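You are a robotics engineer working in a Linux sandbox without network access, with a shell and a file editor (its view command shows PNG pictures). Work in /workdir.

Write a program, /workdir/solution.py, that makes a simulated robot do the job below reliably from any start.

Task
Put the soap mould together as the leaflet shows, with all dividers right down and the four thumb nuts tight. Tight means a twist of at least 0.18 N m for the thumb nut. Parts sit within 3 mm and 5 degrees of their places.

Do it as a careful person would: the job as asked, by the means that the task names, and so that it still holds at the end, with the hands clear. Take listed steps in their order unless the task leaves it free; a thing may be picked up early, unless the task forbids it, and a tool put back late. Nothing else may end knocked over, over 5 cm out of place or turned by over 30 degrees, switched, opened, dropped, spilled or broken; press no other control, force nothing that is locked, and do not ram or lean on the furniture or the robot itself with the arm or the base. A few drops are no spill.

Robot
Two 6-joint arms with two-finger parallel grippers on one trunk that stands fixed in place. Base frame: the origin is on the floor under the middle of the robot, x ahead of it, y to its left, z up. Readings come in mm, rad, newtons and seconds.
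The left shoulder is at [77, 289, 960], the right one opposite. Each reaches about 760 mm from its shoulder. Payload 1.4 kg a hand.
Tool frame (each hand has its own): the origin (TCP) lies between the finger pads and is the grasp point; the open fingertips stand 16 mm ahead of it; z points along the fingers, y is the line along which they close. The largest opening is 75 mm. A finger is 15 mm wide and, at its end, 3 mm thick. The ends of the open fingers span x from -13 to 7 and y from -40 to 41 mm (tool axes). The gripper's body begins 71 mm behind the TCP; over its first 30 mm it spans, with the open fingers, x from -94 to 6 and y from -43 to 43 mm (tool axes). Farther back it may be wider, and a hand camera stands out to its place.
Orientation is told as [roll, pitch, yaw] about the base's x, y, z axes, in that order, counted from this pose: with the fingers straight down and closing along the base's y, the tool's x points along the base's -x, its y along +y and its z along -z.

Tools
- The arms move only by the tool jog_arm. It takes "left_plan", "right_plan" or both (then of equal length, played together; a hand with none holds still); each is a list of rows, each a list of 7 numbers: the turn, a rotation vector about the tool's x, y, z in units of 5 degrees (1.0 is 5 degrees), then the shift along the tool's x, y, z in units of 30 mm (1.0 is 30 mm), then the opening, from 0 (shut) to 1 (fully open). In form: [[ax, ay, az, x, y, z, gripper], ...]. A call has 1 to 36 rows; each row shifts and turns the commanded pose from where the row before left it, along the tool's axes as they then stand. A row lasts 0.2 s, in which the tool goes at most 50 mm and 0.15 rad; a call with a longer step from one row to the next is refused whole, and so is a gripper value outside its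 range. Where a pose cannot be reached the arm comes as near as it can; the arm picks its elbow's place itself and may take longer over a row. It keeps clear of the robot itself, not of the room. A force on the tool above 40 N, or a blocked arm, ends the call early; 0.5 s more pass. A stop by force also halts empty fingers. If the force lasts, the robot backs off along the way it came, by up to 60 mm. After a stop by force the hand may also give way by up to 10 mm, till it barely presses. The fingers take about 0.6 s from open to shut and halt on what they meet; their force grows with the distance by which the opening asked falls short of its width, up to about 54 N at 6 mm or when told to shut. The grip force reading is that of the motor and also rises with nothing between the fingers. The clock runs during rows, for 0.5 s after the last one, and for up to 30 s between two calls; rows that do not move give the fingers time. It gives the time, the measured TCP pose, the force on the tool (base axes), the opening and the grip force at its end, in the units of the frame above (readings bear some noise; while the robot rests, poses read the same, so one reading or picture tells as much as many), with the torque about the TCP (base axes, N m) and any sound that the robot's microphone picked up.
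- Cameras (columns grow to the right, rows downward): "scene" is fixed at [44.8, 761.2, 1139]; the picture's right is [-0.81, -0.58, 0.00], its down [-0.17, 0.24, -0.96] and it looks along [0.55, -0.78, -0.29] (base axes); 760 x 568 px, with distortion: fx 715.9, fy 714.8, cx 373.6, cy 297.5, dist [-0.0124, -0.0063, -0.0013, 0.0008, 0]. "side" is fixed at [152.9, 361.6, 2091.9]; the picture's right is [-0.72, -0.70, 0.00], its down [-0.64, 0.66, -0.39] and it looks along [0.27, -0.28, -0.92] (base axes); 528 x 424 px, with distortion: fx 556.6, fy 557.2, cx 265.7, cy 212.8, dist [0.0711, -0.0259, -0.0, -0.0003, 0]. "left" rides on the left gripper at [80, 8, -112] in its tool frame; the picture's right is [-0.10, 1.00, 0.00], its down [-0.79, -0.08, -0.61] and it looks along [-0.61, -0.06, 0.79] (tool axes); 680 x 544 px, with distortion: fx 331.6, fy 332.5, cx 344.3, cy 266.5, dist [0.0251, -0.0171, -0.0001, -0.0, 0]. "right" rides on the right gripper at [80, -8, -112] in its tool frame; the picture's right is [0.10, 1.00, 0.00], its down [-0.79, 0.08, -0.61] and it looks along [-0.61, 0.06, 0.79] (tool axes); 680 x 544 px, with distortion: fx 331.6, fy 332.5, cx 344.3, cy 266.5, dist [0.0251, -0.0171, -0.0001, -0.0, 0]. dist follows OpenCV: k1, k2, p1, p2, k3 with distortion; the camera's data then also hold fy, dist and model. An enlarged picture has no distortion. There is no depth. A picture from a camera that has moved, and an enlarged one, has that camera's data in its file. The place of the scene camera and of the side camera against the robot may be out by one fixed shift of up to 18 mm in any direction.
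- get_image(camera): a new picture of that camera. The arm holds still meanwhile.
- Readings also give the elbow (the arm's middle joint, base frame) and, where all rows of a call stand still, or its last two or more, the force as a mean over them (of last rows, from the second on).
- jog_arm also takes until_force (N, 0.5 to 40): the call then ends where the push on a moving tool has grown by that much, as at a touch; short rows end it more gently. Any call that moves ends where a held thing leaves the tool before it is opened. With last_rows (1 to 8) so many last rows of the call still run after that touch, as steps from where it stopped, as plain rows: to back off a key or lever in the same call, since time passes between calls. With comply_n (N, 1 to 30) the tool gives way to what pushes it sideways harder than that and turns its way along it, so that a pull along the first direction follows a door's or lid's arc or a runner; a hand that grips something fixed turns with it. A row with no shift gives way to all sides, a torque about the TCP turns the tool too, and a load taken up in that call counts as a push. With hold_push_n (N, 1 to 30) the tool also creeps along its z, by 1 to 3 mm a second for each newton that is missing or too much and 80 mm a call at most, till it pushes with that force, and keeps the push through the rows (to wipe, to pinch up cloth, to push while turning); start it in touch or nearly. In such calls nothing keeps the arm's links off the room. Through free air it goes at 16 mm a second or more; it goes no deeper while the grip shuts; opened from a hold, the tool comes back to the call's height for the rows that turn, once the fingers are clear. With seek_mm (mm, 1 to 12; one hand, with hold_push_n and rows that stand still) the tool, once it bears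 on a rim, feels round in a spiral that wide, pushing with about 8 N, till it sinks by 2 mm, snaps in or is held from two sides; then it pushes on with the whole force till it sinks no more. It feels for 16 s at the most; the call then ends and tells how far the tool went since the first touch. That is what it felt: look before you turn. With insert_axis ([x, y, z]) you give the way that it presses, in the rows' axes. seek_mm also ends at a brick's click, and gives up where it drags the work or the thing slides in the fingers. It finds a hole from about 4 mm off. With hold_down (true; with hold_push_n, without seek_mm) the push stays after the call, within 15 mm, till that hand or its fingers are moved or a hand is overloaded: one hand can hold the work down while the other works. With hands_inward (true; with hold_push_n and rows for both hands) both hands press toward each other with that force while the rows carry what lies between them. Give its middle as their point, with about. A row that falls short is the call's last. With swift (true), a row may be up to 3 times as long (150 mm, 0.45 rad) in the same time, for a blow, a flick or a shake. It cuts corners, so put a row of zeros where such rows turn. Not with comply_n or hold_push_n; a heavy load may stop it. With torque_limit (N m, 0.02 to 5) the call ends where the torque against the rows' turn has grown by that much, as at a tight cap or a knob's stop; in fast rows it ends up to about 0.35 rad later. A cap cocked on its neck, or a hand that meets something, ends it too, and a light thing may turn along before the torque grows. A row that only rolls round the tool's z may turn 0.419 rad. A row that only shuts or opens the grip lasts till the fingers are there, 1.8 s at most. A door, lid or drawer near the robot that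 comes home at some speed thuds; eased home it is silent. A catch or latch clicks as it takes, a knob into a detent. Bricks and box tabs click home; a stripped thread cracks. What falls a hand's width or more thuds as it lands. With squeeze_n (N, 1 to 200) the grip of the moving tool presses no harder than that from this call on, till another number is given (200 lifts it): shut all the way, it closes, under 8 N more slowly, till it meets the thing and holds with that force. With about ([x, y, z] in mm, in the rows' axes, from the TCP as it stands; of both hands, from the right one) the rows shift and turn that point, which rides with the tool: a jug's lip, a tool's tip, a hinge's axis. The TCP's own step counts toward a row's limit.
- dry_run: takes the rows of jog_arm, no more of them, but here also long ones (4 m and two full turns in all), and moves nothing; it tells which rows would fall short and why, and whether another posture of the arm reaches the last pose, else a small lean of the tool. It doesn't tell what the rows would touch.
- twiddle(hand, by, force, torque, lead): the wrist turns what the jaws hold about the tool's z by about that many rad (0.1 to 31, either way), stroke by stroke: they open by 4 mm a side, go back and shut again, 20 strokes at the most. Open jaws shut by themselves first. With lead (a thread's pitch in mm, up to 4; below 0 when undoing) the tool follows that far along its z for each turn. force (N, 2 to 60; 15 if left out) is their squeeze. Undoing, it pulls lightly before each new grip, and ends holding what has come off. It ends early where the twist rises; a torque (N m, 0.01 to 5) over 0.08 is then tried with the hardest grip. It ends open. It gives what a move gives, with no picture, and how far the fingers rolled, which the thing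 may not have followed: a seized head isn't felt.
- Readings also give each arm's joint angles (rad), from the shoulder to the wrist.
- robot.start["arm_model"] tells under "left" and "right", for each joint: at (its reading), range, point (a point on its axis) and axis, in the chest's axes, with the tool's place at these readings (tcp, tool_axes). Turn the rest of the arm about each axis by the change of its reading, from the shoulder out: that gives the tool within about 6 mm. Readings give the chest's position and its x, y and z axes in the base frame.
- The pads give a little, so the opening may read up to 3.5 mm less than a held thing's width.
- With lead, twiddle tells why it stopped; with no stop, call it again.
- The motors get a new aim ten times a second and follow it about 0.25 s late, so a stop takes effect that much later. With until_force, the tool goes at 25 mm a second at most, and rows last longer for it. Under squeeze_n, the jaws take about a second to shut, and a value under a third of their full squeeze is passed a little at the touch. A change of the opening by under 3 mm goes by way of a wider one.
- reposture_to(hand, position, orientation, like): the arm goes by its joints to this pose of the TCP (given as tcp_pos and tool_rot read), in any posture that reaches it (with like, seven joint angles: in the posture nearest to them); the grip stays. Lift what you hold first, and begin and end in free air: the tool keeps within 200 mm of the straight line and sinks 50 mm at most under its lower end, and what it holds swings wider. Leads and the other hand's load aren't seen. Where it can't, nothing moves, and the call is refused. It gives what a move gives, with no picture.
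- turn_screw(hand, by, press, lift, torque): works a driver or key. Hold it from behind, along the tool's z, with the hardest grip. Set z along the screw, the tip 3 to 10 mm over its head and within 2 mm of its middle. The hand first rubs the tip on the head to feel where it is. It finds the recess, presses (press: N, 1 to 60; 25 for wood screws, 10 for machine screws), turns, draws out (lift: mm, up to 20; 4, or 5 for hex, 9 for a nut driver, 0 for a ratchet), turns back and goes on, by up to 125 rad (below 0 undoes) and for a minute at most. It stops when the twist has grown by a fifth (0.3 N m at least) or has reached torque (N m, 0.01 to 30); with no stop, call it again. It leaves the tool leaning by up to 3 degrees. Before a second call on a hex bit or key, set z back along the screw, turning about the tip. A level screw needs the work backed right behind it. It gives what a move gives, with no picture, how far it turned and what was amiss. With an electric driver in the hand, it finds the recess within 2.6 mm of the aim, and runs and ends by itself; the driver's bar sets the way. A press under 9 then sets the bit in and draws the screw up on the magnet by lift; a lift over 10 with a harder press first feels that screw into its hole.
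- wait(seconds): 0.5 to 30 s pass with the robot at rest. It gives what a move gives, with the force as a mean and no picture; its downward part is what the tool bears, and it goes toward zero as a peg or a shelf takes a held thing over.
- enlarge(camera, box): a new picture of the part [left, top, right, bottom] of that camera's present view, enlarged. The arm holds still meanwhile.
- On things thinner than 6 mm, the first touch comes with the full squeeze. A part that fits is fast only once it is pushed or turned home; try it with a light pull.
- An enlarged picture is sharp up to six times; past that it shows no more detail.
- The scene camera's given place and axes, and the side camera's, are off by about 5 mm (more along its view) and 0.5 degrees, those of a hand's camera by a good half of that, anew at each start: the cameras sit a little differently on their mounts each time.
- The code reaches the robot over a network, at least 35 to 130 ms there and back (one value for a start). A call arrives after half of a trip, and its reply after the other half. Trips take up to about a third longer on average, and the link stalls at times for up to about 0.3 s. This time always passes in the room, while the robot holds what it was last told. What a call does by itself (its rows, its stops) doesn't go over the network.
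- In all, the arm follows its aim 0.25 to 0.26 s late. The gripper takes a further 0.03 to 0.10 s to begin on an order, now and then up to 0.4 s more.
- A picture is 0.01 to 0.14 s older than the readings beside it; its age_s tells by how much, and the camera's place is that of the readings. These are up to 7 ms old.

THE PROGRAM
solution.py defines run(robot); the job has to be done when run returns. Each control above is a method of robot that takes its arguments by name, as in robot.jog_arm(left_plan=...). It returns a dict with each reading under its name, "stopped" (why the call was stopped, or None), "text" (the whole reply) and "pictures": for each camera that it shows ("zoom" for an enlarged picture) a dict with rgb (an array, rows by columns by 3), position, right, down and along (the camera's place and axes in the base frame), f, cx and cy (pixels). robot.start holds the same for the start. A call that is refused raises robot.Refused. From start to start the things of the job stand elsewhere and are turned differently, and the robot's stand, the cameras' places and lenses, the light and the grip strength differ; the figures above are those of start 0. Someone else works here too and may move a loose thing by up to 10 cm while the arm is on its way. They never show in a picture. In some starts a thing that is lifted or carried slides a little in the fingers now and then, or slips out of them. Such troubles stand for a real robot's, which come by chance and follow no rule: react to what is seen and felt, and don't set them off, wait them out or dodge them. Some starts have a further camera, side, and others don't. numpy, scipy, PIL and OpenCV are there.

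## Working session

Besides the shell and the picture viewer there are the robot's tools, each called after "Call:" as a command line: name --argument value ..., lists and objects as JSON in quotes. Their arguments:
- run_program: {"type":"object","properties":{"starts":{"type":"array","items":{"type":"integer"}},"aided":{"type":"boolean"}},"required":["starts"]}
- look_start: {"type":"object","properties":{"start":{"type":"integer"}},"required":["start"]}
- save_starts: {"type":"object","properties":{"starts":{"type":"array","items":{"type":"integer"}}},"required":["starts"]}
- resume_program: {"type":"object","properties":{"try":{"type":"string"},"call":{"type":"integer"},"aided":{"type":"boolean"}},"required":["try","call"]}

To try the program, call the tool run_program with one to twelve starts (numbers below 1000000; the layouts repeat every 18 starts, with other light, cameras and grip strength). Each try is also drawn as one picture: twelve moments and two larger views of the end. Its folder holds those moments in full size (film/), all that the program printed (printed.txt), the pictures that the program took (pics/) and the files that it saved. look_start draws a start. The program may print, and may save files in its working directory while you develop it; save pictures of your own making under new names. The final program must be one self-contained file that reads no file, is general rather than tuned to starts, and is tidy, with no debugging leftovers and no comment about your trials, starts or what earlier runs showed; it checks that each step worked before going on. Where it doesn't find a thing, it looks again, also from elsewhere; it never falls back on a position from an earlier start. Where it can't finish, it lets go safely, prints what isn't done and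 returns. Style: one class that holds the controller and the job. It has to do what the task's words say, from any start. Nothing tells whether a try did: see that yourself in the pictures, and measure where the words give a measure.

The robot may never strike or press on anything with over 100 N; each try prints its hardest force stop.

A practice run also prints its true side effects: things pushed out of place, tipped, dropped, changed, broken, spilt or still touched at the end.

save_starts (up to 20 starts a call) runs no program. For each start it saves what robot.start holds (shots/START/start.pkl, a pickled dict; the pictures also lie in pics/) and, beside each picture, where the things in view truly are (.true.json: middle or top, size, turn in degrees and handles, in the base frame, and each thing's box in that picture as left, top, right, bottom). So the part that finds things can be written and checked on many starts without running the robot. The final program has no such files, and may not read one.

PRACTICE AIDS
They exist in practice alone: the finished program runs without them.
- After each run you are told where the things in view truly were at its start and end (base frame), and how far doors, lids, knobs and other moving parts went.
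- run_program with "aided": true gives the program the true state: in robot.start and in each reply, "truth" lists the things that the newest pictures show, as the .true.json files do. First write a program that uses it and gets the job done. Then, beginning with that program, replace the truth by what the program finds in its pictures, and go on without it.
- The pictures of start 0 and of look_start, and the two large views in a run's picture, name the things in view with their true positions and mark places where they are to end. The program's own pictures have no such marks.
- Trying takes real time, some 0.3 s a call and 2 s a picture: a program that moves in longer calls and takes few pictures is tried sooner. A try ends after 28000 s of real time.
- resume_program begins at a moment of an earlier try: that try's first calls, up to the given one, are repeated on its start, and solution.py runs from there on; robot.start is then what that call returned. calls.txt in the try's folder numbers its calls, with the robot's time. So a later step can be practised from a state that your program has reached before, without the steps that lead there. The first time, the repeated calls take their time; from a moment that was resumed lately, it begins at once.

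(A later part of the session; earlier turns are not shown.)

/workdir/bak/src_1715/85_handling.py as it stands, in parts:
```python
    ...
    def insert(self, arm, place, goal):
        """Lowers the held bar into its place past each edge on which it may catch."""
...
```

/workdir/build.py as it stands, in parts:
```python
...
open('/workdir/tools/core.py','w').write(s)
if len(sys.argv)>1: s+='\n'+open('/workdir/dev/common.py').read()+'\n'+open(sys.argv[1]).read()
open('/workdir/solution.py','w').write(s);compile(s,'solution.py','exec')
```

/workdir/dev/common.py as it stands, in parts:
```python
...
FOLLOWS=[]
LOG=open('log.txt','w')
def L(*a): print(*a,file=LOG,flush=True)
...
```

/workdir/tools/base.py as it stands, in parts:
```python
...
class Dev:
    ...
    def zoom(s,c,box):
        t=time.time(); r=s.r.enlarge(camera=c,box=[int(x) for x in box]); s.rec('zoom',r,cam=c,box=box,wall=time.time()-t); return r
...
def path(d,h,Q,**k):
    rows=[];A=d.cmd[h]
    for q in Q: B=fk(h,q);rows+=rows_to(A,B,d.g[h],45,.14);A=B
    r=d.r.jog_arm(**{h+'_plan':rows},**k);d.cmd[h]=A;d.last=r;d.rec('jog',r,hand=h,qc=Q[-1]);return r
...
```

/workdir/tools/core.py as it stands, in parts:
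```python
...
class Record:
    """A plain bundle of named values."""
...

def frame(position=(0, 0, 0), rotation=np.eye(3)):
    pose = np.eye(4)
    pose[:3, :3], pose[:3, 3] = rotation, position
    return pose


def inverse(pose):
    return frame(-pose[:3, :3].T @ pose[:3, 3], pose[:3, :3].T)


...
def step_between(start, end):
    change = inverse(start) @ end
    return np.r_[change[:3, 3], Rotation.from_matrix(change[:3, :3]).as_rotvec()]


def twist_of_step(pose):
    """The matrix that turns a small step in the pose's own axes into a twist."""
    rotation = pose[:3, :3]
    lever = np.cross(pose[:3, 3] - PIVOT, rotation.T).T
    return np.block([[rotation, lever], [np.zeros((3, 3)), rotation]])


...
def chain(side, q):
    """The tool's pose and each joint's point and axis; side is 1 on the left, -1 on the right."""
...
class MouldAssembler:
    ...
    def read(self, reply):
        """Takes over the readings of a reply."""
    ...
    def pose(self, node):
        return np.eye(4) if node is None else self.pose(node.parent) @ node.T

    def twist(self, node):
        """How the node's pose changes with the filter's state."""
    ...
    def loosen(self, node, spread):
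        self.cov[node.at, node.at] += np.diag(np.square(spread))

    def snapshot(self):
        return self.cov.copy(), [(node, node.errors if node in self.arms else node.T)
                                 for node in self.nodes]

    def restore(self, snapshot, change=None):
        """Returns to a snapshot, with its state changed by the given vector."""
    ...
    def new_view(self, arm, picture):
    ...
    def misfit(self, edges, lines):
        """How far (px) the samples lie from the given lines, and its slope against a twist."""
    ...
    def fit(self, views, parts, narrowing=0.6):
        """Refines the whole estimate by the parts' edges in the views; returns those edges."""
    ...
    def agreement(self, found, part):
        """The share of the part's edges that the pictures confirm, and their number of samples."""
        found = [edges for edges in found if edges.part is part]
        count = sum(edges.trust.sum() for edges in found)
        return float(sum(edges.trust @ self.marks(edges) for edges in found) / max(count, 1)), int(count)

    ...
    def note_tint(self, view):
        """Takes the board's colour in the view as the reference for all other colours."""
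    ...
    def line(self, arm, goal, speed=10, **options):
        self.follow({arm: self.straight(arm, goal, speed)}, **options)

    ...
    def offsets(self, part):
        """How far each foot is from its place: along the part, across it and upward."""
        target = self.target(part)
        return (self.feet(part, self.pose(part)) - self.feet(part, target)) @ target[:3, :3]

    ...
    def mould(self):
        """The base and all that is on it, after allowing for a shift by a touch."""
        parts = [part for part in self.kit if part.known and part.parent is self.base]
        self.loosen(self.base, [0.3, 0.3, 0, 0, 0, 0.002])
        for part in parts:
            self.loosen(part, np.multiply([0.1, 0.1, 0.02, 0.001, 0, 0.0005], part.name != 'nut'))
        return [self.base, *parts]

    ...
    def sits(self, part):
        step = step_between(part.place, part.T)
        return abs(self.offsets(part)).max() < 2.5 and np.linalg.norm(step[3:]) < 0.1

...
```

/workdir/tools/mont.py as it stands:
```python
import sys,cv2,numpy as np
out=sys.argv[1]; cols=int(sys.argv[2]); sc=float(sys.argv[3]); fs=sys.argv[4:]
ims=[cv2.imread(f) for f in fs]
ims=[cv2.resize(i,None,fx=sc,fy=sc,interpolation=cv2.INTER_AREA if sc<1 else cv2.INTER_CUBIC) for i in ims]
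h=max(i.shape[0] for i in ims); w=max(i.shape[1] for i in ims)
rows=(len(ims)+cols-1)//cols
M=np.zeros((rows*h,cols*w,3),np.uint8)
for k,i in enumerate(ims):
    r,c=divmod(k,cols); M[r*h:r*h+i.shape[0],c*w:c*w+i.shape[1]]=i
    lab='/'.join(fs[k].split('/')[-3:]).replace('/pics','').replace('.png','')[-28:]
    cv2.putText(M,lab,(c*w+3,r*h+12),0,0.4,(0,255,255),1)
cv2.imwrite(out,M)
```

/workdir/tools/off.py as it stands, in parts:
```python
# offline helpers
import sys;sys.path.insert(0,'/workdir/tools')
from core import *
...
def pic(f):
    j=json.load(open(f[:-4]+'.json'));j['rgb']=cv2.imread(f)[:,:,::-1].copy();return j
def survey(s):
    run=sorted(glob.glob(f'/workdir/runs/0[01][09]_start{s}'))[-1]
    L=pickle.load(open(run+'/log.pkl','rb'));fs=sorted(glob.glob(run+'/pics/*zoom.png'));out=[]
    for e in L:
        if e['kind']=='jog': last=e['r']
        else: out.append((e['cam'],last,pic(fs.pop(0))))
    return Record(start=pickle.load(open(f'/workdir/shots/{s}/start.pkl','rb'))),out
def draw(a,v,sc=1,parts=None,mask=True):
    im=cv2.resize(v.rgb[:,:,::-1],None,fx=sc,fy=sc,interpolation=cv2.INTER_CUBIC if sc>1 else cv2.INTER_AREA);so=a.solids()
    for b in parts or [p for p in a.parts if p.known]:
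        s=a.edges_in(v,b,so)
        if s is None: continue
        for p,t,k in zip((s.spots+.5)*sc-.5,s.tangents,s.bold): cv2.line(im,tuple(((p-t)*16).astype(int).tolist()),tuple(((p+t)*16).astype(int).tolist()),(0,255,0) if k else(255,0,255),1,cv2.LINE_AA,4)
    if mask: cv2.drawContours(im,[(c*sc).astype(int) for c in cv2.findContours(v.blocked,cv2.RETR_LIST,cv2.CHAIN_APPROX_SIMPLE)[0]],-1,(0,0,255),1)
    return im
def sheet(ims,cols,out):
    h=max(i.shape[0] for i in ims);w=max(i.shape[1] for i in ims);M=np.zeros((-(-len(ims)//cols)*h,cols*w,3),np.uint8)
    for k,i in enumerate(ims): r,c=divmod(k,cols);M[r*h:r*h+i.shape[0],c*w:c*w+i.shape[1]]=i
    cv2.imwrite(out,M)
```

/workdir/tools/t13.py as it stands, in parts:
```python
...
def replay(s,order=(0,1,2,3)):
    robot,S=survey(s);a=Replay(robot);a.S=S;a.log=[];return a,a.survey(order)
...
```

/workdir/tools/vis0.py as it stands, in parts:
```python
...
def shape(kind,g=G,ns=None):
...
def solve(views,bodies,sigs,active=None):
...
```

```bash
cd /workdir && cat > tools/rep.py <<'EOF'
# offline access to a dev run: states and pictures by call number
import sys,os;sys.path.insert(0,'/workdir/tools')
from off import *
import core
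_src=open('/workdir/dev/common.py').read().replace("open('log.txt','w')","sys.stdout")
exec(_src)
def rundir(r): return r if '/' in r else glob.glob('/workdir/runs/'+r.replace('_','_start'))[0]
_maps={}
def picture(r,n):
    d=rundir(r)
    if d not in _maps:
        calls=[int(l.split()[0]) for l in open(d+'/calls.txt') if 'enlarge' in l]
        fs=sorted(glob.glob(d+'/pics/*zoom.png'),key=lambda f:int(os.path.basename(f).split('_')[0]))
        _maps[d]=dict(zip(calls[-len(fs):],fs))
    return pic(_maps[d][n])
class Quiet(Dev):
    def note(self,*a): pass
    def save(self,*a): pass
def load(r,n,cls=Quiet):
    return cls.load(Record(start={'time_s':0},Refused=KeyError),rundir(r)+'/state%04d.pkl'%n)
def states(r): return sorted(int(f[-8:-4]) for f in glob.glob(rundir(r)+'/state*.pkl'))
def reading_camera(p):
    return frame(p['position'],Rotation.from_matrix(np.array([p['right'],p['down'],p['along']]).T).as_matrix())
def whose(a,p):
    return min(a.arms,key=lambda arm:np.linalg.norm(a.pose(arm.camera)[:3,3]-p['position']))
EOF
cat > tools/t16.py <<'EOF'
from rep import *
r=sys.argv[1]
for n in map(int,sys.argv[2:]):
    a=load(r,n);holder=next(x for x in a.arms if x.holding);part=holder.holding
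    print('state',n,part.name,'offsets',a.offsets(part).round(1).tolist())
    for arm in a.arms: print('  ',arm.name,(arm.errors[:24]*1e3).round(0).reshape(4,6).tolist(),arm.errors[24:].round(1),'sd',(np.sqrt(np.diag(a.cov)[arm.at][:6])*1e3).round(1))
    s=a.snapshot();ims=[]
    for k in (n,n+1):
        a.restore(s);p=picture(r,k);arm=whose(a,p)
        for x in a.arms: a.loosen(x,np.r_[np.zeros(18),[.01]*6,[3]*3])
        a.loosen(part,[3,3,3,.03,.03,.03])
        v=a.new_view(arm,p);a.note_tint(v)
        for _ in range(2):
            c=a.cov.copy();f=a.fit([v],[a.base,part]);c,a.cov=a.cov,c
        rows=a.twist(part)-a.twist(a.base);rows=np.linalg.solve(twist_of_step(a.pose(part)),rows)
        print('  view',k,arm.name,'own'*(arm is holder),a.offsets(part).round(1).tolist(),'sd',np.sqrt(np.diag(rows@c@rows.T))[:3].round(2),[np.round(a.agreement(f,x),2) for x in (a.base,part)],'cam moved',step_between(load(r,n).pose(getattr(load(r,n),arm.name).camera),a.pose(arm.camera)).round(3)*[1,1,1,1e3,1e3,1e3])
        ims.append(draw(a,v,1.5,[a.base,part]))
    sheet(ims,2,'/workdir/v/m.jpg')
EOF
cd tools && python3 t16.py 018_2 40 43 76 159 214; python3 t16.py 018_14 71 141 189
```

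```text
state 40 end offsets [[-0.7, 4.5, 50.0], [-0.7, 4.2, 50.4]]
   left [[5.0, -2.0, -1.0, -23.0, 10.0, 6.0], [0.0, 1.0, 1.0, 3.0, 0.0, -0.0], [-3.0, -1.0, -0.0, 0.0, -1.0, -1.0], [0.0, 0.0, -0.0, -1.0, 0.0, -1.0]] [-2.8 -2.6 -0.9] sd [12.   8.6 13.4  6.4  3.1  5.6]
   right [[0.0, 13.0, -13.0, 6.0, 37.0, -38.0], [0.0, 0.0, 1.0, 5.0, 0.0, -0.0], [-2.0, -1.0, -0.0, -1.0, -0.0, -1.0], [0.0, 0.0, -0.0, -0.0, 2.0, 0.0]] [-1.  3. -1.] sd [12.   7.1 11.8  5.5  2.6  5.2]
  view 40 left  [[-0.9, 4.6, 50.0], [-0.9, 4.0, 50.2]] sd [0.29 0.57 0.38] [array([  0.98, 143.  ]), array([  0.81, 161.  ])] cam moved [-0.74 -0.82 -0.4  -3.    2.    1.  ]
  view 41 right own [[-0.7, 2.3, 48.9], [-0.7, 0.9, 46.1]] sd [0.36 0.38 0.9 ] [array([  0.97, 221.  ]), array([ 0.92, 83.  ])] cam moved [ -3.17  -2.83  -0.4  -13.    -3.    -2.  ]
state 43 end offsets [[-0.7, 4.5, 50.0], [-0.7, 3.1, 49.6]]
   left [[5.0, -2.0, -1.0, -23.0, 10.0, 6.0], [0.0, 1.0, 1.0, 2.0, 0.0, -0.0], [-3.0, -1.0, -1.0, 0.0, -1.0, -1.0], [0.0, 0.0, -0.0, -2.0, 0.0, -1.0]] [-2.8 -2.6 -1.1] sd [12.   8.6 13.4  6.4  3.1  5.6]
   right [[1.0, 13.0, -14.0, 6.0, 37.0, -38.0], [0.0, 0.0, 1.0, 5.0, 0.0, -0.0], [-2.0, -1.0, -0.0, -1.0, -0.0, -1.0], [0.0, -0.0, -0.0, -1.0, 2.0, 1.0]] [-1.1  3.2 -1.1] sd [12.   7.1 11.7  5.4  2.6  5. ]
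  view 43 left  [[-0.8, 4.7, 50.1], [-0.8, 3.6, 49.9]] sd [0.3  0.56 0.37] [array([  0.98, 142.  ]), array([  0.81, 162.  ])] cam moved [-0.65 -0.68 -0.37 -2.    2.    1.  ]
  view 44 right own [[-0.9, 2.2, 48.8], [-0.9, 0.4, 46.6]] sd [0.37 0.32 1.02] [array([  0.97, 220.  ]), array([ 0.92, 71.  ])] cam moved [ -2.75  -2.78  -0.7  -12.     2.     0.  ]
state 76 end offsets [[-4.3, -1.2, 48.3], [-4.3, -3.6, 48.2]]
   left [[6.0, -2.0, -3.0, -25.0, 13.0, 6.0], [0.0, 1.0, 1.0, 2.0, 0.0, 0.0], [-3.0, -1.0, -0.0, -0.0, -0.0, -1.0], [0.0, -0.0, -0.0, 0.0, -0.0, -1.0]] [-4.9 -2.4 -0.3] sd [11.8  6.4 12.8  5.8  2.3  5.4]
   right [[-0.0, 14.0, -6.0, 7.0, 37.0, -39.0], [0.0, -0.0, 0.0, 5.0, -2.0, 0.0], [-2.0, -1.0, -1.0, -2.0, -0.0, -2.0], [-0.0, 1.0, 1.0, 0.0, 2.0, -2.0]] [-2.3  3.7 -1.4] sd [11.8  5.7 10.3  4.9  2.2  4.2]
  view 76 left  [[-4.2, -1.1, 48.4], [-4.2, -4.4, 48.6]] sd [0.29 0.86 0.48] [array([  0.97, 133.  ]), array([  0.76, 134.  ])] cam moved [ 0.07  0.82 -0.5   1.    0.    0.  ]
  view 77 right own [[0.0, -2.7, 49.6], [0.0, -1.6, 52.0]] sd [1.37 0.35 0.61] [array([  1., 162.]), array([ 0.92, 72.  ])] cam moved [ 0.06 -0.58 -3.83 -8.    2.   -6.  ]
state 159 side offsets [[-2.9, -1.7, 40.3], [-2.9, -2.3, 39.5]]
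   left [[3.0, 1.0, -4.0, -22.0, 15.0, 7.0], [0.0, 1.0, 1.0, 3.0, 0.0, 0.0], [-2.0, -1.0, 0.0, -0.0, -0.0, -1.0], [-0.0, -0.0, -0.0, 0.0, 3.0, 0.0]] [-4.4 -1.8 -0.8] sd [11.7  4.9 11.   5.   1.7  4.9]
   right [[1.0, 10.0, -4.0, 5.0, 35.0, -40.0], [0.0, 0.0, 0.0, 4.0, -3.0, 0.0], [-3.0, -2.0, -1.0, -2.0, -1.0, -1.0], [-0.0, -1.0, -0.0, -1.0, 2.0, -2.0]] [ 0.6  5.3 -1.3] sd [11.7  5.1  9.7  4.6  1.9  3.7]
  view 159 right  [[-4.1, -1.2, 41.0], [-4.1, -0.8, 40.9]] sd [2.36 1.53 1.83] [array([ 1., 70.]), array([  0.9, 148. ])] cam moved [ 0.11  0.18 -0.7  -0.   -1.   -0.  ]
  view 160 left own [[-2.9, -2.6, 40.7], [-2.9, -1.9, 42.3]] sd [2.73 0.45 1.38] [array([  0.98, 173.  ]), array([ 0.64, 66.  ])] cam moved [-0.53  2.63 -0.64  7.    3.    9.  ]
state 214 side offsets [[-0.4, -0.6, 38.3], [-0.4, -1.4, 38.9]]
   left [[3.0, 2.0, -2.0, -24.0, 15.0, 7.0], [0.0, 0.0, 0.0, 2.0, -0.0, 0.0], [-3.0, -1.0, -0.0, -1.0, -1.0, -1.0], [-1.0, 0.0, 0.0, -0.0, 3.0, 1.0]] [-4.4 -1.7 -1. ] sd [11.7  4.6 10.5  4.8  1.5  4.2]
   right [[1.0, 9.0, -4.0, 5.0, 35.0, -40.0], [0.0, 0.0, 0.0, 4.0, -2.0, 0.0], [-3.0, -1.0, -1.0, -1.0, -1.0, -1.0], [-0.0, 0.0, 0.0, -0.0, 1.0, 1.0]] [ 0.9  5.4 -1.4] sd [11.7  4.9  9.5  4.2  1.7  3.7]
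  view 214 right  [[4.1, -3.2, 45.8], [4.1, -2.2, 48.1]] sd [4.63 1.38 4.06] [array([  0.97, 127.  ]), array([ 0.57, 65.  ])] cam moved [ 0.69  2.54 -3.91  2.   -2.   -2.  ]
  view 215 left own [[-1.3, -0.9, 38.8], [-1.3, -2.0, 42.6]] sd [2.79 0.45 1.38] [array([  0.98, 170.  ]), array([ 0.64, 66.  ])] cam moved [-0.92  2.29 -0.27  5.    7.    7.  ]
state 71 end offsets [[0.9, -0.4, 48.8], [0.9, -1.0, 49.1]]
   left [[6.0, -4.0, 10.0, -25.0, 53.0, 33.0], [0.0, 0.0, -0.0, 5.0, -0.0, -0.0], [-3.0, -0.0, -0.0, -1.0, -1.0, -1.0], [0.0, -0.0, -1.0, -0.0, 3.0, -1.0]] [-12.8  -3.5  -0.4] sd [11.7  6.9 10.   5.1  1.7  4.7]
   right [[9.0, -14.0, 6.0, 56.0, 39.0, 30.0], [0.0, 1.0, 3.0, 6.0, -0.0, 0.0], [-3.0, -3.0, -1.0, -1.0, -2.0, -0.0], [1.0, -0.0, -0.0, -1.0, -0.0, -2.0]] [10.9  4.5 -2.9] sd [11.6  5.5 10.9  4.8  2.   4.4]
  view 71 right  [[1.0, 0.8, 49.2], [1.0, -0.2, 49.5]] sd [0.28 0.58 0.38] [array([  0.99, 140.  ]), array([  0.96, 152.  ])] cam moved [ 0.09 -1.87 -1.82 -8.   -1.    1.  ]
  view 72 left own [[1.4, -1.2, 46.2], [1.4, -2.3, 49.6]] sd [0.36 0.38 0.98] [array([  1., 207.]), array([ 0.97, 73.  ])] cam moved [ 0.73 -2.01  0.28 -8.   -4.   -2.  ]
state 141 side offsets [[-3.1, 0.4, 35.5], [-3.1, -3.7, 39.0]]
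   left [[4.0, -9.0, 12.0, -26.0, 53.0, 32.0], [0.0, 1.0, 0.0, 7.0, -0.0, 0.0], [-3.0, -1.0, -0.0, -0.0, -2.0, -1.0], [0.0, 0.0, 0.0, 0.0, 1.0, -1.0]] [-13.1  -3.6   0.4] sd [11.6  5.1  8.2  3.9  1.3  3.5]
   right [[9.0, -13.0, 11.0, 53.0, 39.0, 27.0], [0.0, 1.0, 3.0, 6.0, 0.0, 0.0], [-2.0, -3.0, -1.0, -1.0, -1.0, -1.0], [1.0, 0.0, -0.0, 1.0, 1.0, -3.0]] [10.4  5.3 -2.2] sd [11.5  4.7 10.2  4.1  1.8  4.3]
  view 141 right  [[-2.9, 0.8, 35.6], [-2.8, -3.4, 39.8]] sd [1.77 0.55 1.24] [array([  0.74, 156.  ]), array([ 0.96, 73.  ])] cam moved [-0.93  1.42 -1.19  2.   -1.    6.  ]
  view 142 left own [[-4.6, 1.2, 37.2], [-4.5, -0.6, 41.1]] sd [2.05 0.43 1.81] [array([  0.88, 148.  ]), array([ 0.83, 61.  ])] cam moved [ 0.18  0.73 -0.55  3.    1.    3.  ]
state 189 side offsets [[-1.4, 0.9, 38.6], [-1.4, 0.4, 38.8]]
   left [[5.0, -7.0, 11.0, -26.0, 54.0, 32.0], [0.0, 1.0, 0.0, 7.0, -0.0, -0.0], [-3.0, -1.0, -0.0, -1.0, -2.0, -1.0], [1.0, 0.0, 1.0, 1.0, 0.0, -1.0]] [-12.2  -4.3   0.4] sd [11.5  4.9  7.7  3.7  1.2  3.1]
   right [[8.0, -9.0, 12.0, 53.0, 39.0, 27.0], [0.0, 1.0, 2.0, 6.0, 1.0, 0.0], [-2.0, -2.0, -1.0, -2.0, -1.0, -1.0], [0.0, 1.0, 0.0, 0.0, -1.0, -2.0]] [10.7  4.7 -1.9] sd [11.5  4.  10.   3.9  1.7  4.2]
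  view 189 right  [[-0.2, 1.5, 43.3], [-0.2, 0.1, 38.8]] sd [2.26 2.46 1.03] [array([  0.9, 111. ]), array([  0.71, 126.  ])] cam moved [-0.86  0.41 -0.92  1.    0.    1.  ]
  view 190 left own [[-2.6, -0.4, 40.0], [-2.6, 0.3, 40.8]] sd [1.66 0.42 1.68] [array([  0.9, 176. ]), array([ 0.88, 46.  ])] cam moved [-1.05 -0.39  0.03 -0.    2.    4.  ]
```

```bash
cd /workdir/tools && python3 t16.py 018_2 40 >/dev/null; python3 - <<'EOF'
import cv2
m=cv2.imread('/workdir/v/m.jpg');h,w=m.shape[:2]
cv2.imwrite('/workdir/v/a.jpg',cv2.resize(m[:620,w//2:],None,fx=1.4,fy=1.4,interpolation=cv2.INTER_CUBIC))
EOF
python3 t16.py 018_2 159 > /dev/null; python3 mont.py ../v/b.jpg 1 0.8 ../v/m.jpg
```

```text
(no output)
```

View /workdir/v/a.jpg

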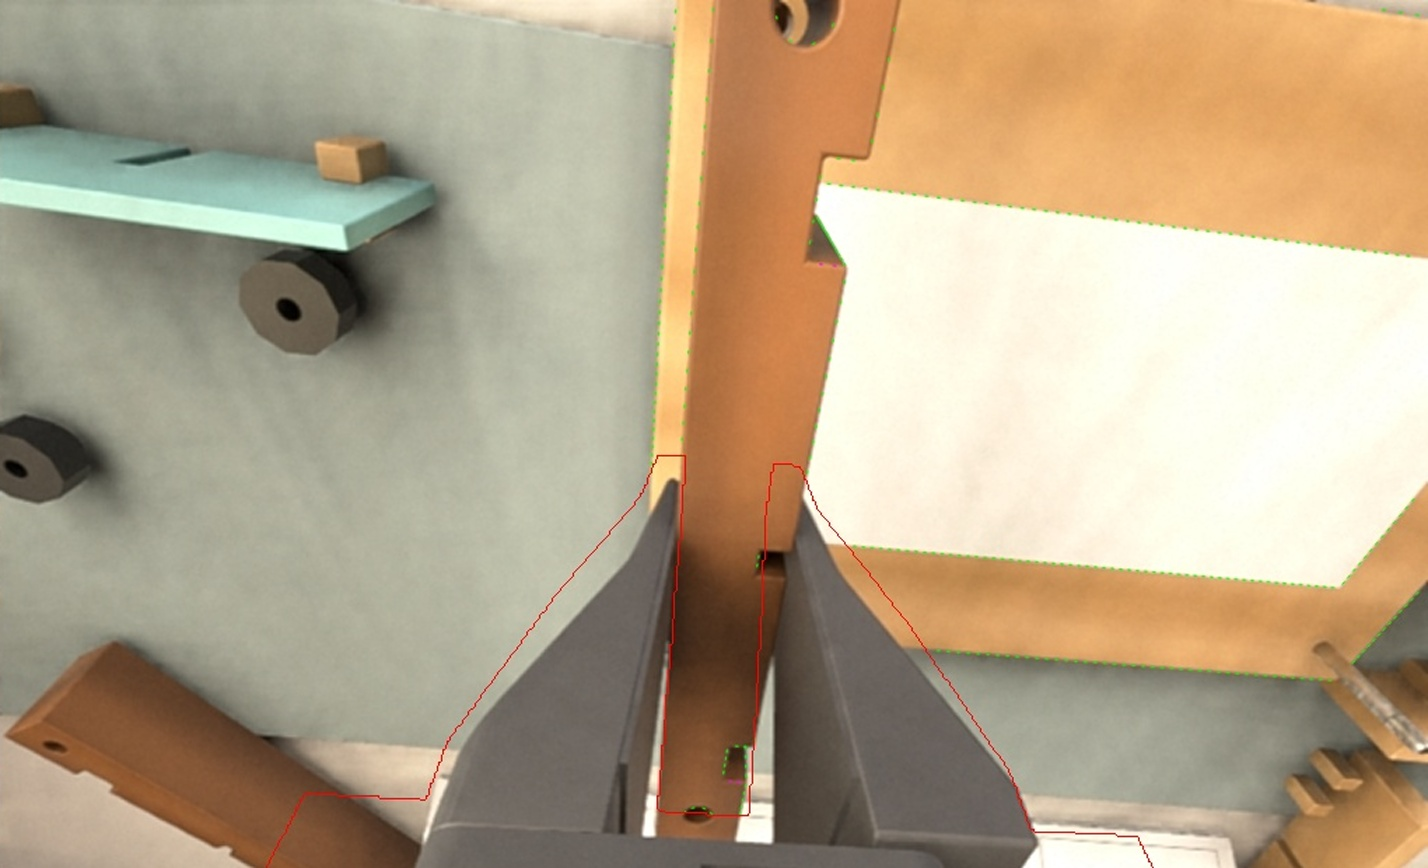

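View /workdir/v/b.jpg

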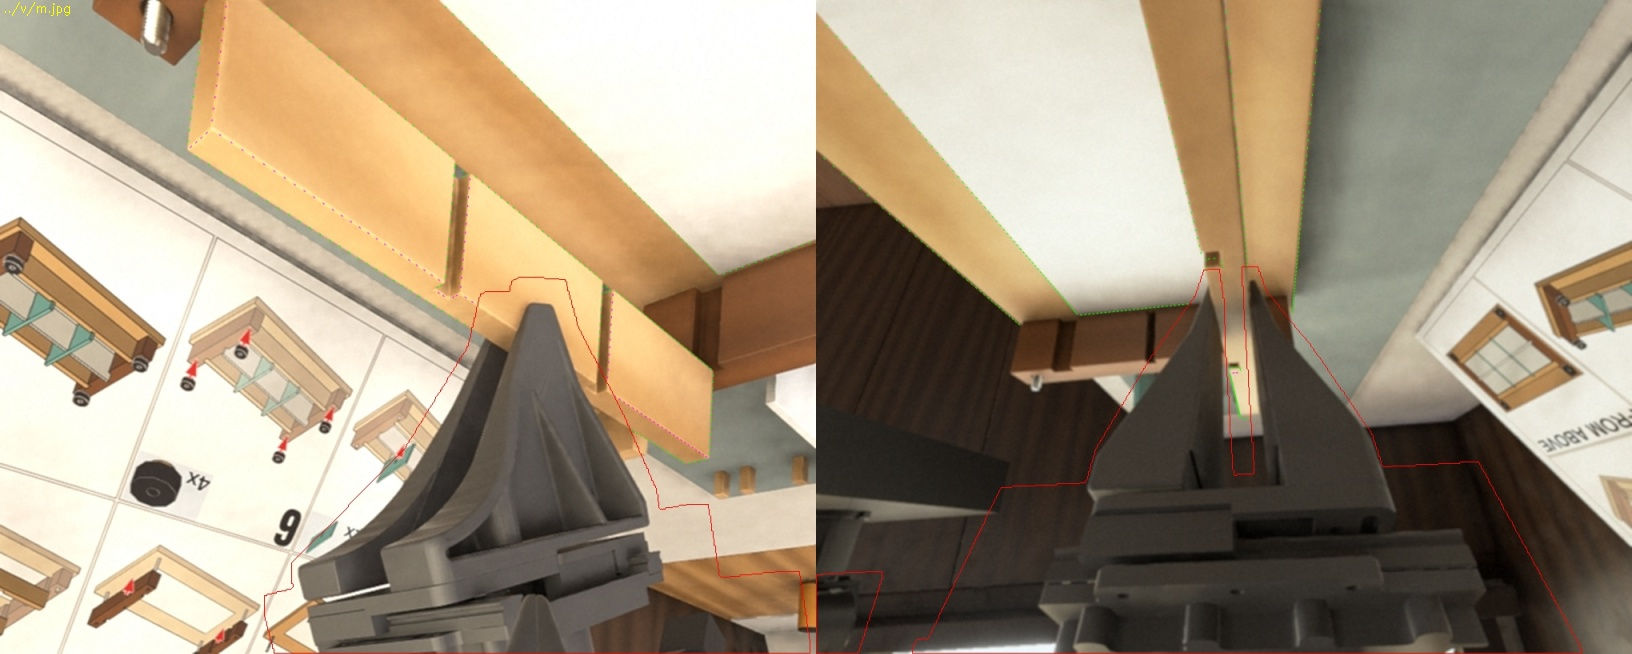

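```bash
cd /workdir && cat > tools/t17.py <<'EOF'
from rep import *
def residual_image(a,v,found,sc=1.5,gain=20):
    im=cv2.resize(v.rgb[:,:,::-1],None,fx=sc,fy=sc,interpolation=cv2.INTER_CUBIC)
    for e in found:
        if e.view is not v: continue
        miss=a.misfit(e,e.lines)[0]
        for p,nn,m,w in zip((e.spots+.5)*sc-.5,e.normals,miss,e.weights):
            if w>.1: cv2.line(im,tuple((p*16).astype(int).tolist()),tuple(((p+nn*np.clip(m,-2,2)*gain)*16).astype(int).tolist()),(255,0,0) if m>0 else (0,0,255),1,cv2.LINE_AA,4)
    return im
if __name__=='__main__':
  r=sys.argv[1]
  for n in map(int,sys.argv[2:]):
    a=load(r,n);holder=next(x for x in a.arms if x.holding);part=holder.holding
    print('state',n,part.name,'offsets',a.offsets(part).round(1).tolist())
    vs=[]
    for k in (n,n+1):
        p=picture(r,k);v=a.new_view(whose(a,p),p);a.note_tint(v);vs.append(v)
        print('  view',k,v.arm.name,v.focal,v.tint,'reading moved',step_between(chain(v.arm.side,v.arm.q)[0],reading_camera(p)).round(3)*[1,1,1,1e3,1e3,1e3])
    for x in a.arms: a.loosen(x,np.r_[np.zeros(18),[.01]*6,[3]*3])
    a.loosen(part,[3,3,3,.03,.03,.03]);parts=[part]+a.mould()
    for q in parts[2:]: a.loosen(q,[1,1,.3,.01,.002,.005])
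    for _ in range(2):
        c=a.cov.copy();f=a.fit(vs,parts);c,a.cov=a.cov,c
    print('  joint',a.offsets(part).round(1).tolist(),[np.round(a.agreement(f,x),2) for x in parts],step_between(inverse(holder.take.hold),part.T).round(3)*[1,1,1,1e3,1e3,1e3])
    sheet([residual_image(a,v,f,1.2) for v in vs],2,'/workdir/v/m.jpg')
EOF
cd tools && python3 t17.py 018_2 76 159 214 40
```

```text
state 76 end offsets [[-4.3, -1.2, 48.3], [-4.3, -3.6, 48.2]]
  view 76 left 626.6 [ 4.89 -0.02 -0.11] reading moved [  80.14    7.38 -110.24 -496.   -546.   1602.  ]
  view 77 right 328.4 [ 5.22 -0.   -0.11] reading moved [  79.6    -7.94 -111.5  -536.   -484.   1416.  ]
  joint [[-3.8, -2.7, 49.0], [-3.8, -4.8, 48.8]] [array([  0.78, 160.  ]), array([  0.96, 294.  ]), array([ 0.66, 92.  ])] [-4.35  0.   10.46  2.   17.   -6.  ]
state 159 side offsets [[-2.9, -1.7, 40.3], [-2.9, -2.3, 39.5]]
  view 159 right 721.9 [ 4.88  0.   -0.1 ] reading moved [  79.77   -8.51 -111.69 -536.   -485.   1415.  ]
  view 160 left 328.4 [ 4.98 -0.03 -0.11] reading moved [  79.27    7.72 -110.54 -495.   -547.   1603.  ]
  joint [[-2.8, -2.3, 39.9], [-2.8, -2.4, 39.6]] [array([  0.82, 215.  ]), array([  0.98, 242.  ]), array([  0.57, 104.  ]), array([ 0.98, 38.  ])] [-3.42  0.15 -4.27  7.   10.   -3.  ]
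state 214 side offsets [[-0.4, -0.6, 38.3], [-0.4, -1.4, 38.9]]
  view 214 right 757.7 [ 5.15 -0.01 -0.1 ] reading moved [  80.1    -8.37 -111.9  -535.   -486.   1415.  ]
  view 215 left 328.4 [ 4.99 -0.03 -0.11] reading moved [  79.45    7.68 -110.11 -496.   -545.   1603.  ]
  joint [[2.3, -0.3, 38.4], [2.6, -3.0, 47.8]] [array([  0.49, 133.  ]), array([  0.99, 291.  ]), array([ 0.75, 95.  ]), array([ 0.89, 68.  ])] [ 2.45 -0.81  1.5   1.   45.    6.  ]
state 40 end offsets [[-0.7, 4.5, 50.0], [-0.7, 4.2, 50.4]]
  view 40 left 600.4 [ 5.06 -0.03 -0.11] reading moved [  80.12    7.83 -110.18 -495.   -547.   1603.  ]
  view 41 right 328.4 [ 5.11 -0.   -0.11] reading moved [  79.89   -8.34 -111.57 -535.   -483.   1414.  ]
  joint [[-0.8, 3.1, 49.0], [-0.7, 1.1, 48.2]] [array([  0.81, 244.  ]), array([  0.95, 366.  ])] [ -0.48   0.7    3.2   -2.   -19.    -1.  ]
```

View /workdir/v/m.jpg

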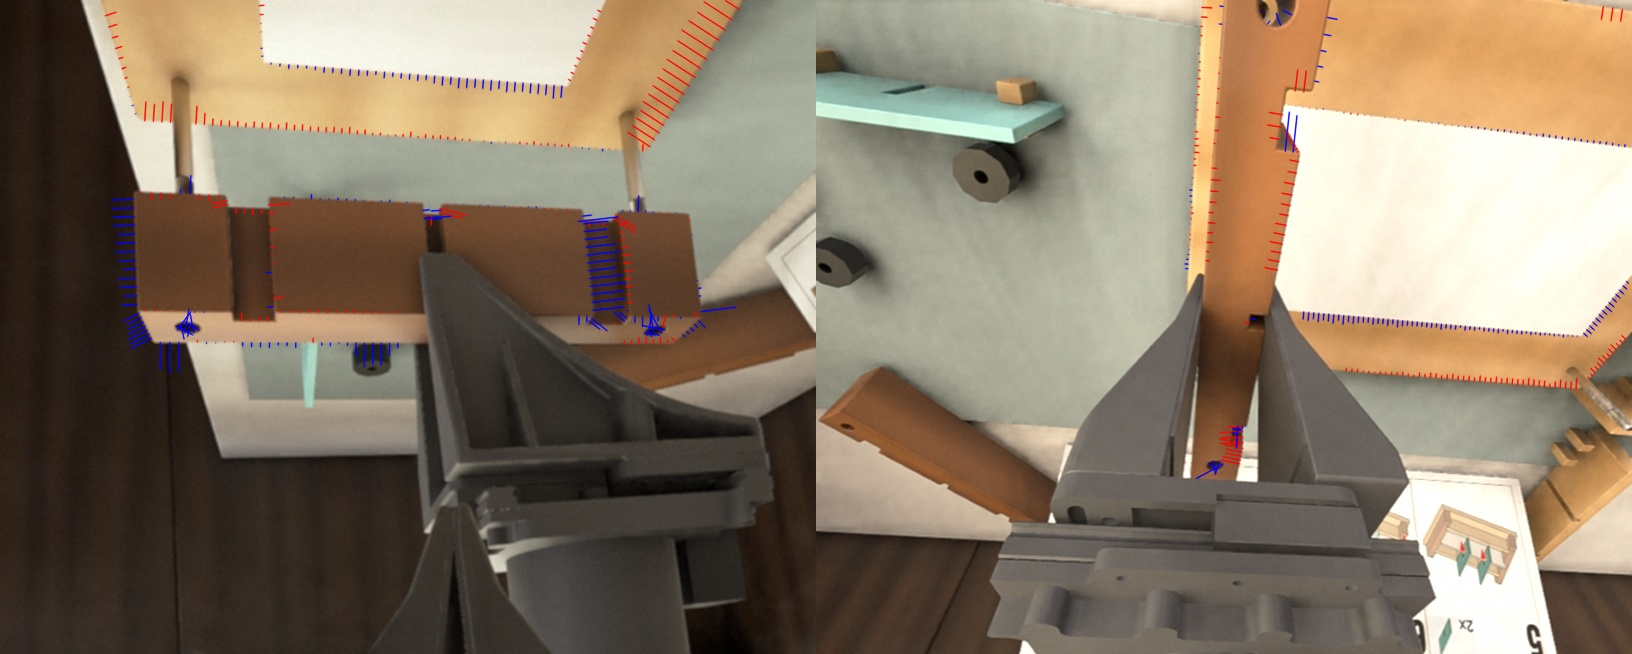

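```bash
cd /workdir
grep -v 'trials\|found\|flipped\|^   [a-z]\|shove\|  go \|look\|seen' runs/018_start14/log.txt | cut -c1-150 | awk '$1>395' | head -90
```

```text
399 saved caught
407 666.5 lowered -5 [[2.2, -1.9, -0.6], [2.2, -2.3, -0.9]]
411 669.9 released [[2.7, -1.7, -0.0], [2.7, -1.9, 0.1]] [ 2.44 -0.8   0.04 -0.    0.   -0.01]
411 669.9 SETBACK the side does not sit right
412 saved setback
412 672.4 plan side left True 0.0 0.0 [0. 0. 7.] 0.0
417 685.2 gripped 11.2 [-0.12  0.62  1.85 -0.   -0.    0.  ]
418 saved step
423 699.8 lowered 53.0 [[-2.1, 1.0, 53.9], [-2.1, -0.6, 51.9]]
426 703.5 lowered 34.0 [[-1.9, -1.3, 35.8], [-1.9, -1.2, 38.9]]
427 saved caught
438 saved caught
451 saved caught
465 734.6 lowered -5 [[2.1, -1.9, -0.9], [2.1, -2.4, -0.9]]
469 738.2 released [[2.5, -1.6, -0.2], [2.5, -1.9, 0.0]] [ 2.23 -1.05 -0.09  0.    0.   -0.01]
469 saved step
469 738.2 plan long divider left True 0.0 0.0 [ 0.  0. 15.] 0.0
474 754.2 gripped 4.2 [ 0.72  0.95  4.7   0.01 -0.01 -0.  ]
475 saved step
480 772.4 lowered 53.0 [[0.1, -4.0, 50.6], [0.1, -3.4, 50.1]]
483 776.3 lowered 34.0 [[-1.4, 1.2, 40.8], [-1.4, -0.4, 38.7]]
484 saved caught
487 saved caught
495 saved caught
502 saved caught
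516 803.6 lowered 53.0 [[-1.1, 0.6, 50.9], [-1.1, -1.1, 48.6]]
516 803.6 SETBACK the long divider does not go in
517 saved setback
522 812.9 lowered 53.0 [[0.7, -1.0, 53.0], [0.7, -1.2, 52.0]]
525 817.1 lowered 34.0 [[-0.1, -1.9, 36.4], [-0.1, -1.6, 36.2]]
527 820.4 lowered -5 [[2.7, -0.9, 2.1], [2.7, -1.2, -0.6]]
529 822.6 lowered -12 [[1.9, -0.5, 0.6], [1.9, -0.7, -1.0]]
533 825.9 released [[1.5, 0.2, 0.0], [1.5, -0.4, -0.2]] [ 1.88  0.31 -0.08 -0.   -0.   -0.01]
533 saved step
533 825.9 plan short divider right True 0.8 0.0 [-26.   0.  15.] 0.20943951023931956
538 841.0 gripped 4.0 [1.66 0.9  2.37 0.   0.   0.  ]
539 saved step
544 857.9 lowered 69.0 [[-2.9, 0.3, 68.2], [-2.9, -0.4, 69.1]]
547 862.0 lowered 50.0 [[-0.3, 1.1, 50.6], [-0.3, 1.0, 50.8]]
549 865.6 lowered 34.0 [[-0.2, 0.9, 35.3], [-0.2, 1.1, 35.3]]
551 868.6 lowered 22 [[0.3, 1.2, 22.8], [0.3, 1.4, 22.7]]
553 871.5 lowered -5 [[-0.3, 1.0, -0.6], [-0.3, 1.2, -0.5]]
557 874.9 released [[0.5, -0.3, -0.2], [0.5, -0.1, -0.3]] [-0.35 -1.98 -0.25 -0.   -0.   -0.  ]
557 saved step
557 874.9 plan short divider left True 0.7 0.0 [34.  0. 15.] 0.0
562 890.1 gripped 4.2 [-1.05  1.78  3.87  0.01 -0.02 -0.  ]
563 saved step
568 907.7 lowered 69.0 [[-2.5, 2.6, 70.4], [-2.4, 2.3, 69.8]]
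571 911.9 lowered 50.0 [[-2.1, 0.1, 47.2], [-2.1, 0.2, 47.7]]
573 914.8 lowered 34.0 [[-0.2, -0.6, 32.4], [-0.2, -0.4, 32.4]]
575 917.6 lowered 22 [[0.2, -0.1, 20.0], [0.2, -0.0, 19.9]]
577 920.6 lowered -5 [[0.4, -0.4, -0.5], [0.4, -0.4, -0.3]]
581 924.2 released [[0.7, 0.3, -0.1], [0.7, 0.5, -0.2]] [ 0.25 -1.61 -0.16  0.01 -0.   -0.  ]
581 saved step
581 924.2 SETBACK there is no free way for the left arm
583 saved setback
583 928.1 SETBACK there is no free way for the left arm
584 saved setback
584 929.1 SETBACK there is no free way for the left arm
585 saved setback
585 930.2 SETBACK there is no free way for the left arm
586 saved setback
586 931.3 SETBACK there is no free way for the left arm
587 saved setback
587 932.3 SETBACK there is no free way for the left arm
588 saved setback
588 933.4 SETBACK there is no free way for the left arm
589 saved setback
589 934.5 SETBACK there is no free way for the left arm
590 saved setback
590 935.5 SETBACK there is no free way for the left arm
591 saved setback
591 936.6 SETBACK there is no free way for the left arm
592 saved setback
592 937.7 SETBACK there is no free way for the left arm
593 saved setback
593 938.8 SETBACK there is no free way for the left arm
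594 saved setback
594 939.8 SETBACK there is no free way for the left arm
595 saved setback
595 940.9 SETBACK there is no free way for the left arm
596 saved setback
596 941.9 SETBACK there is no free way for the left arm
597 saved setback
597 943.0 SETBACK there is no free way for the left arm
598 saved setback
```

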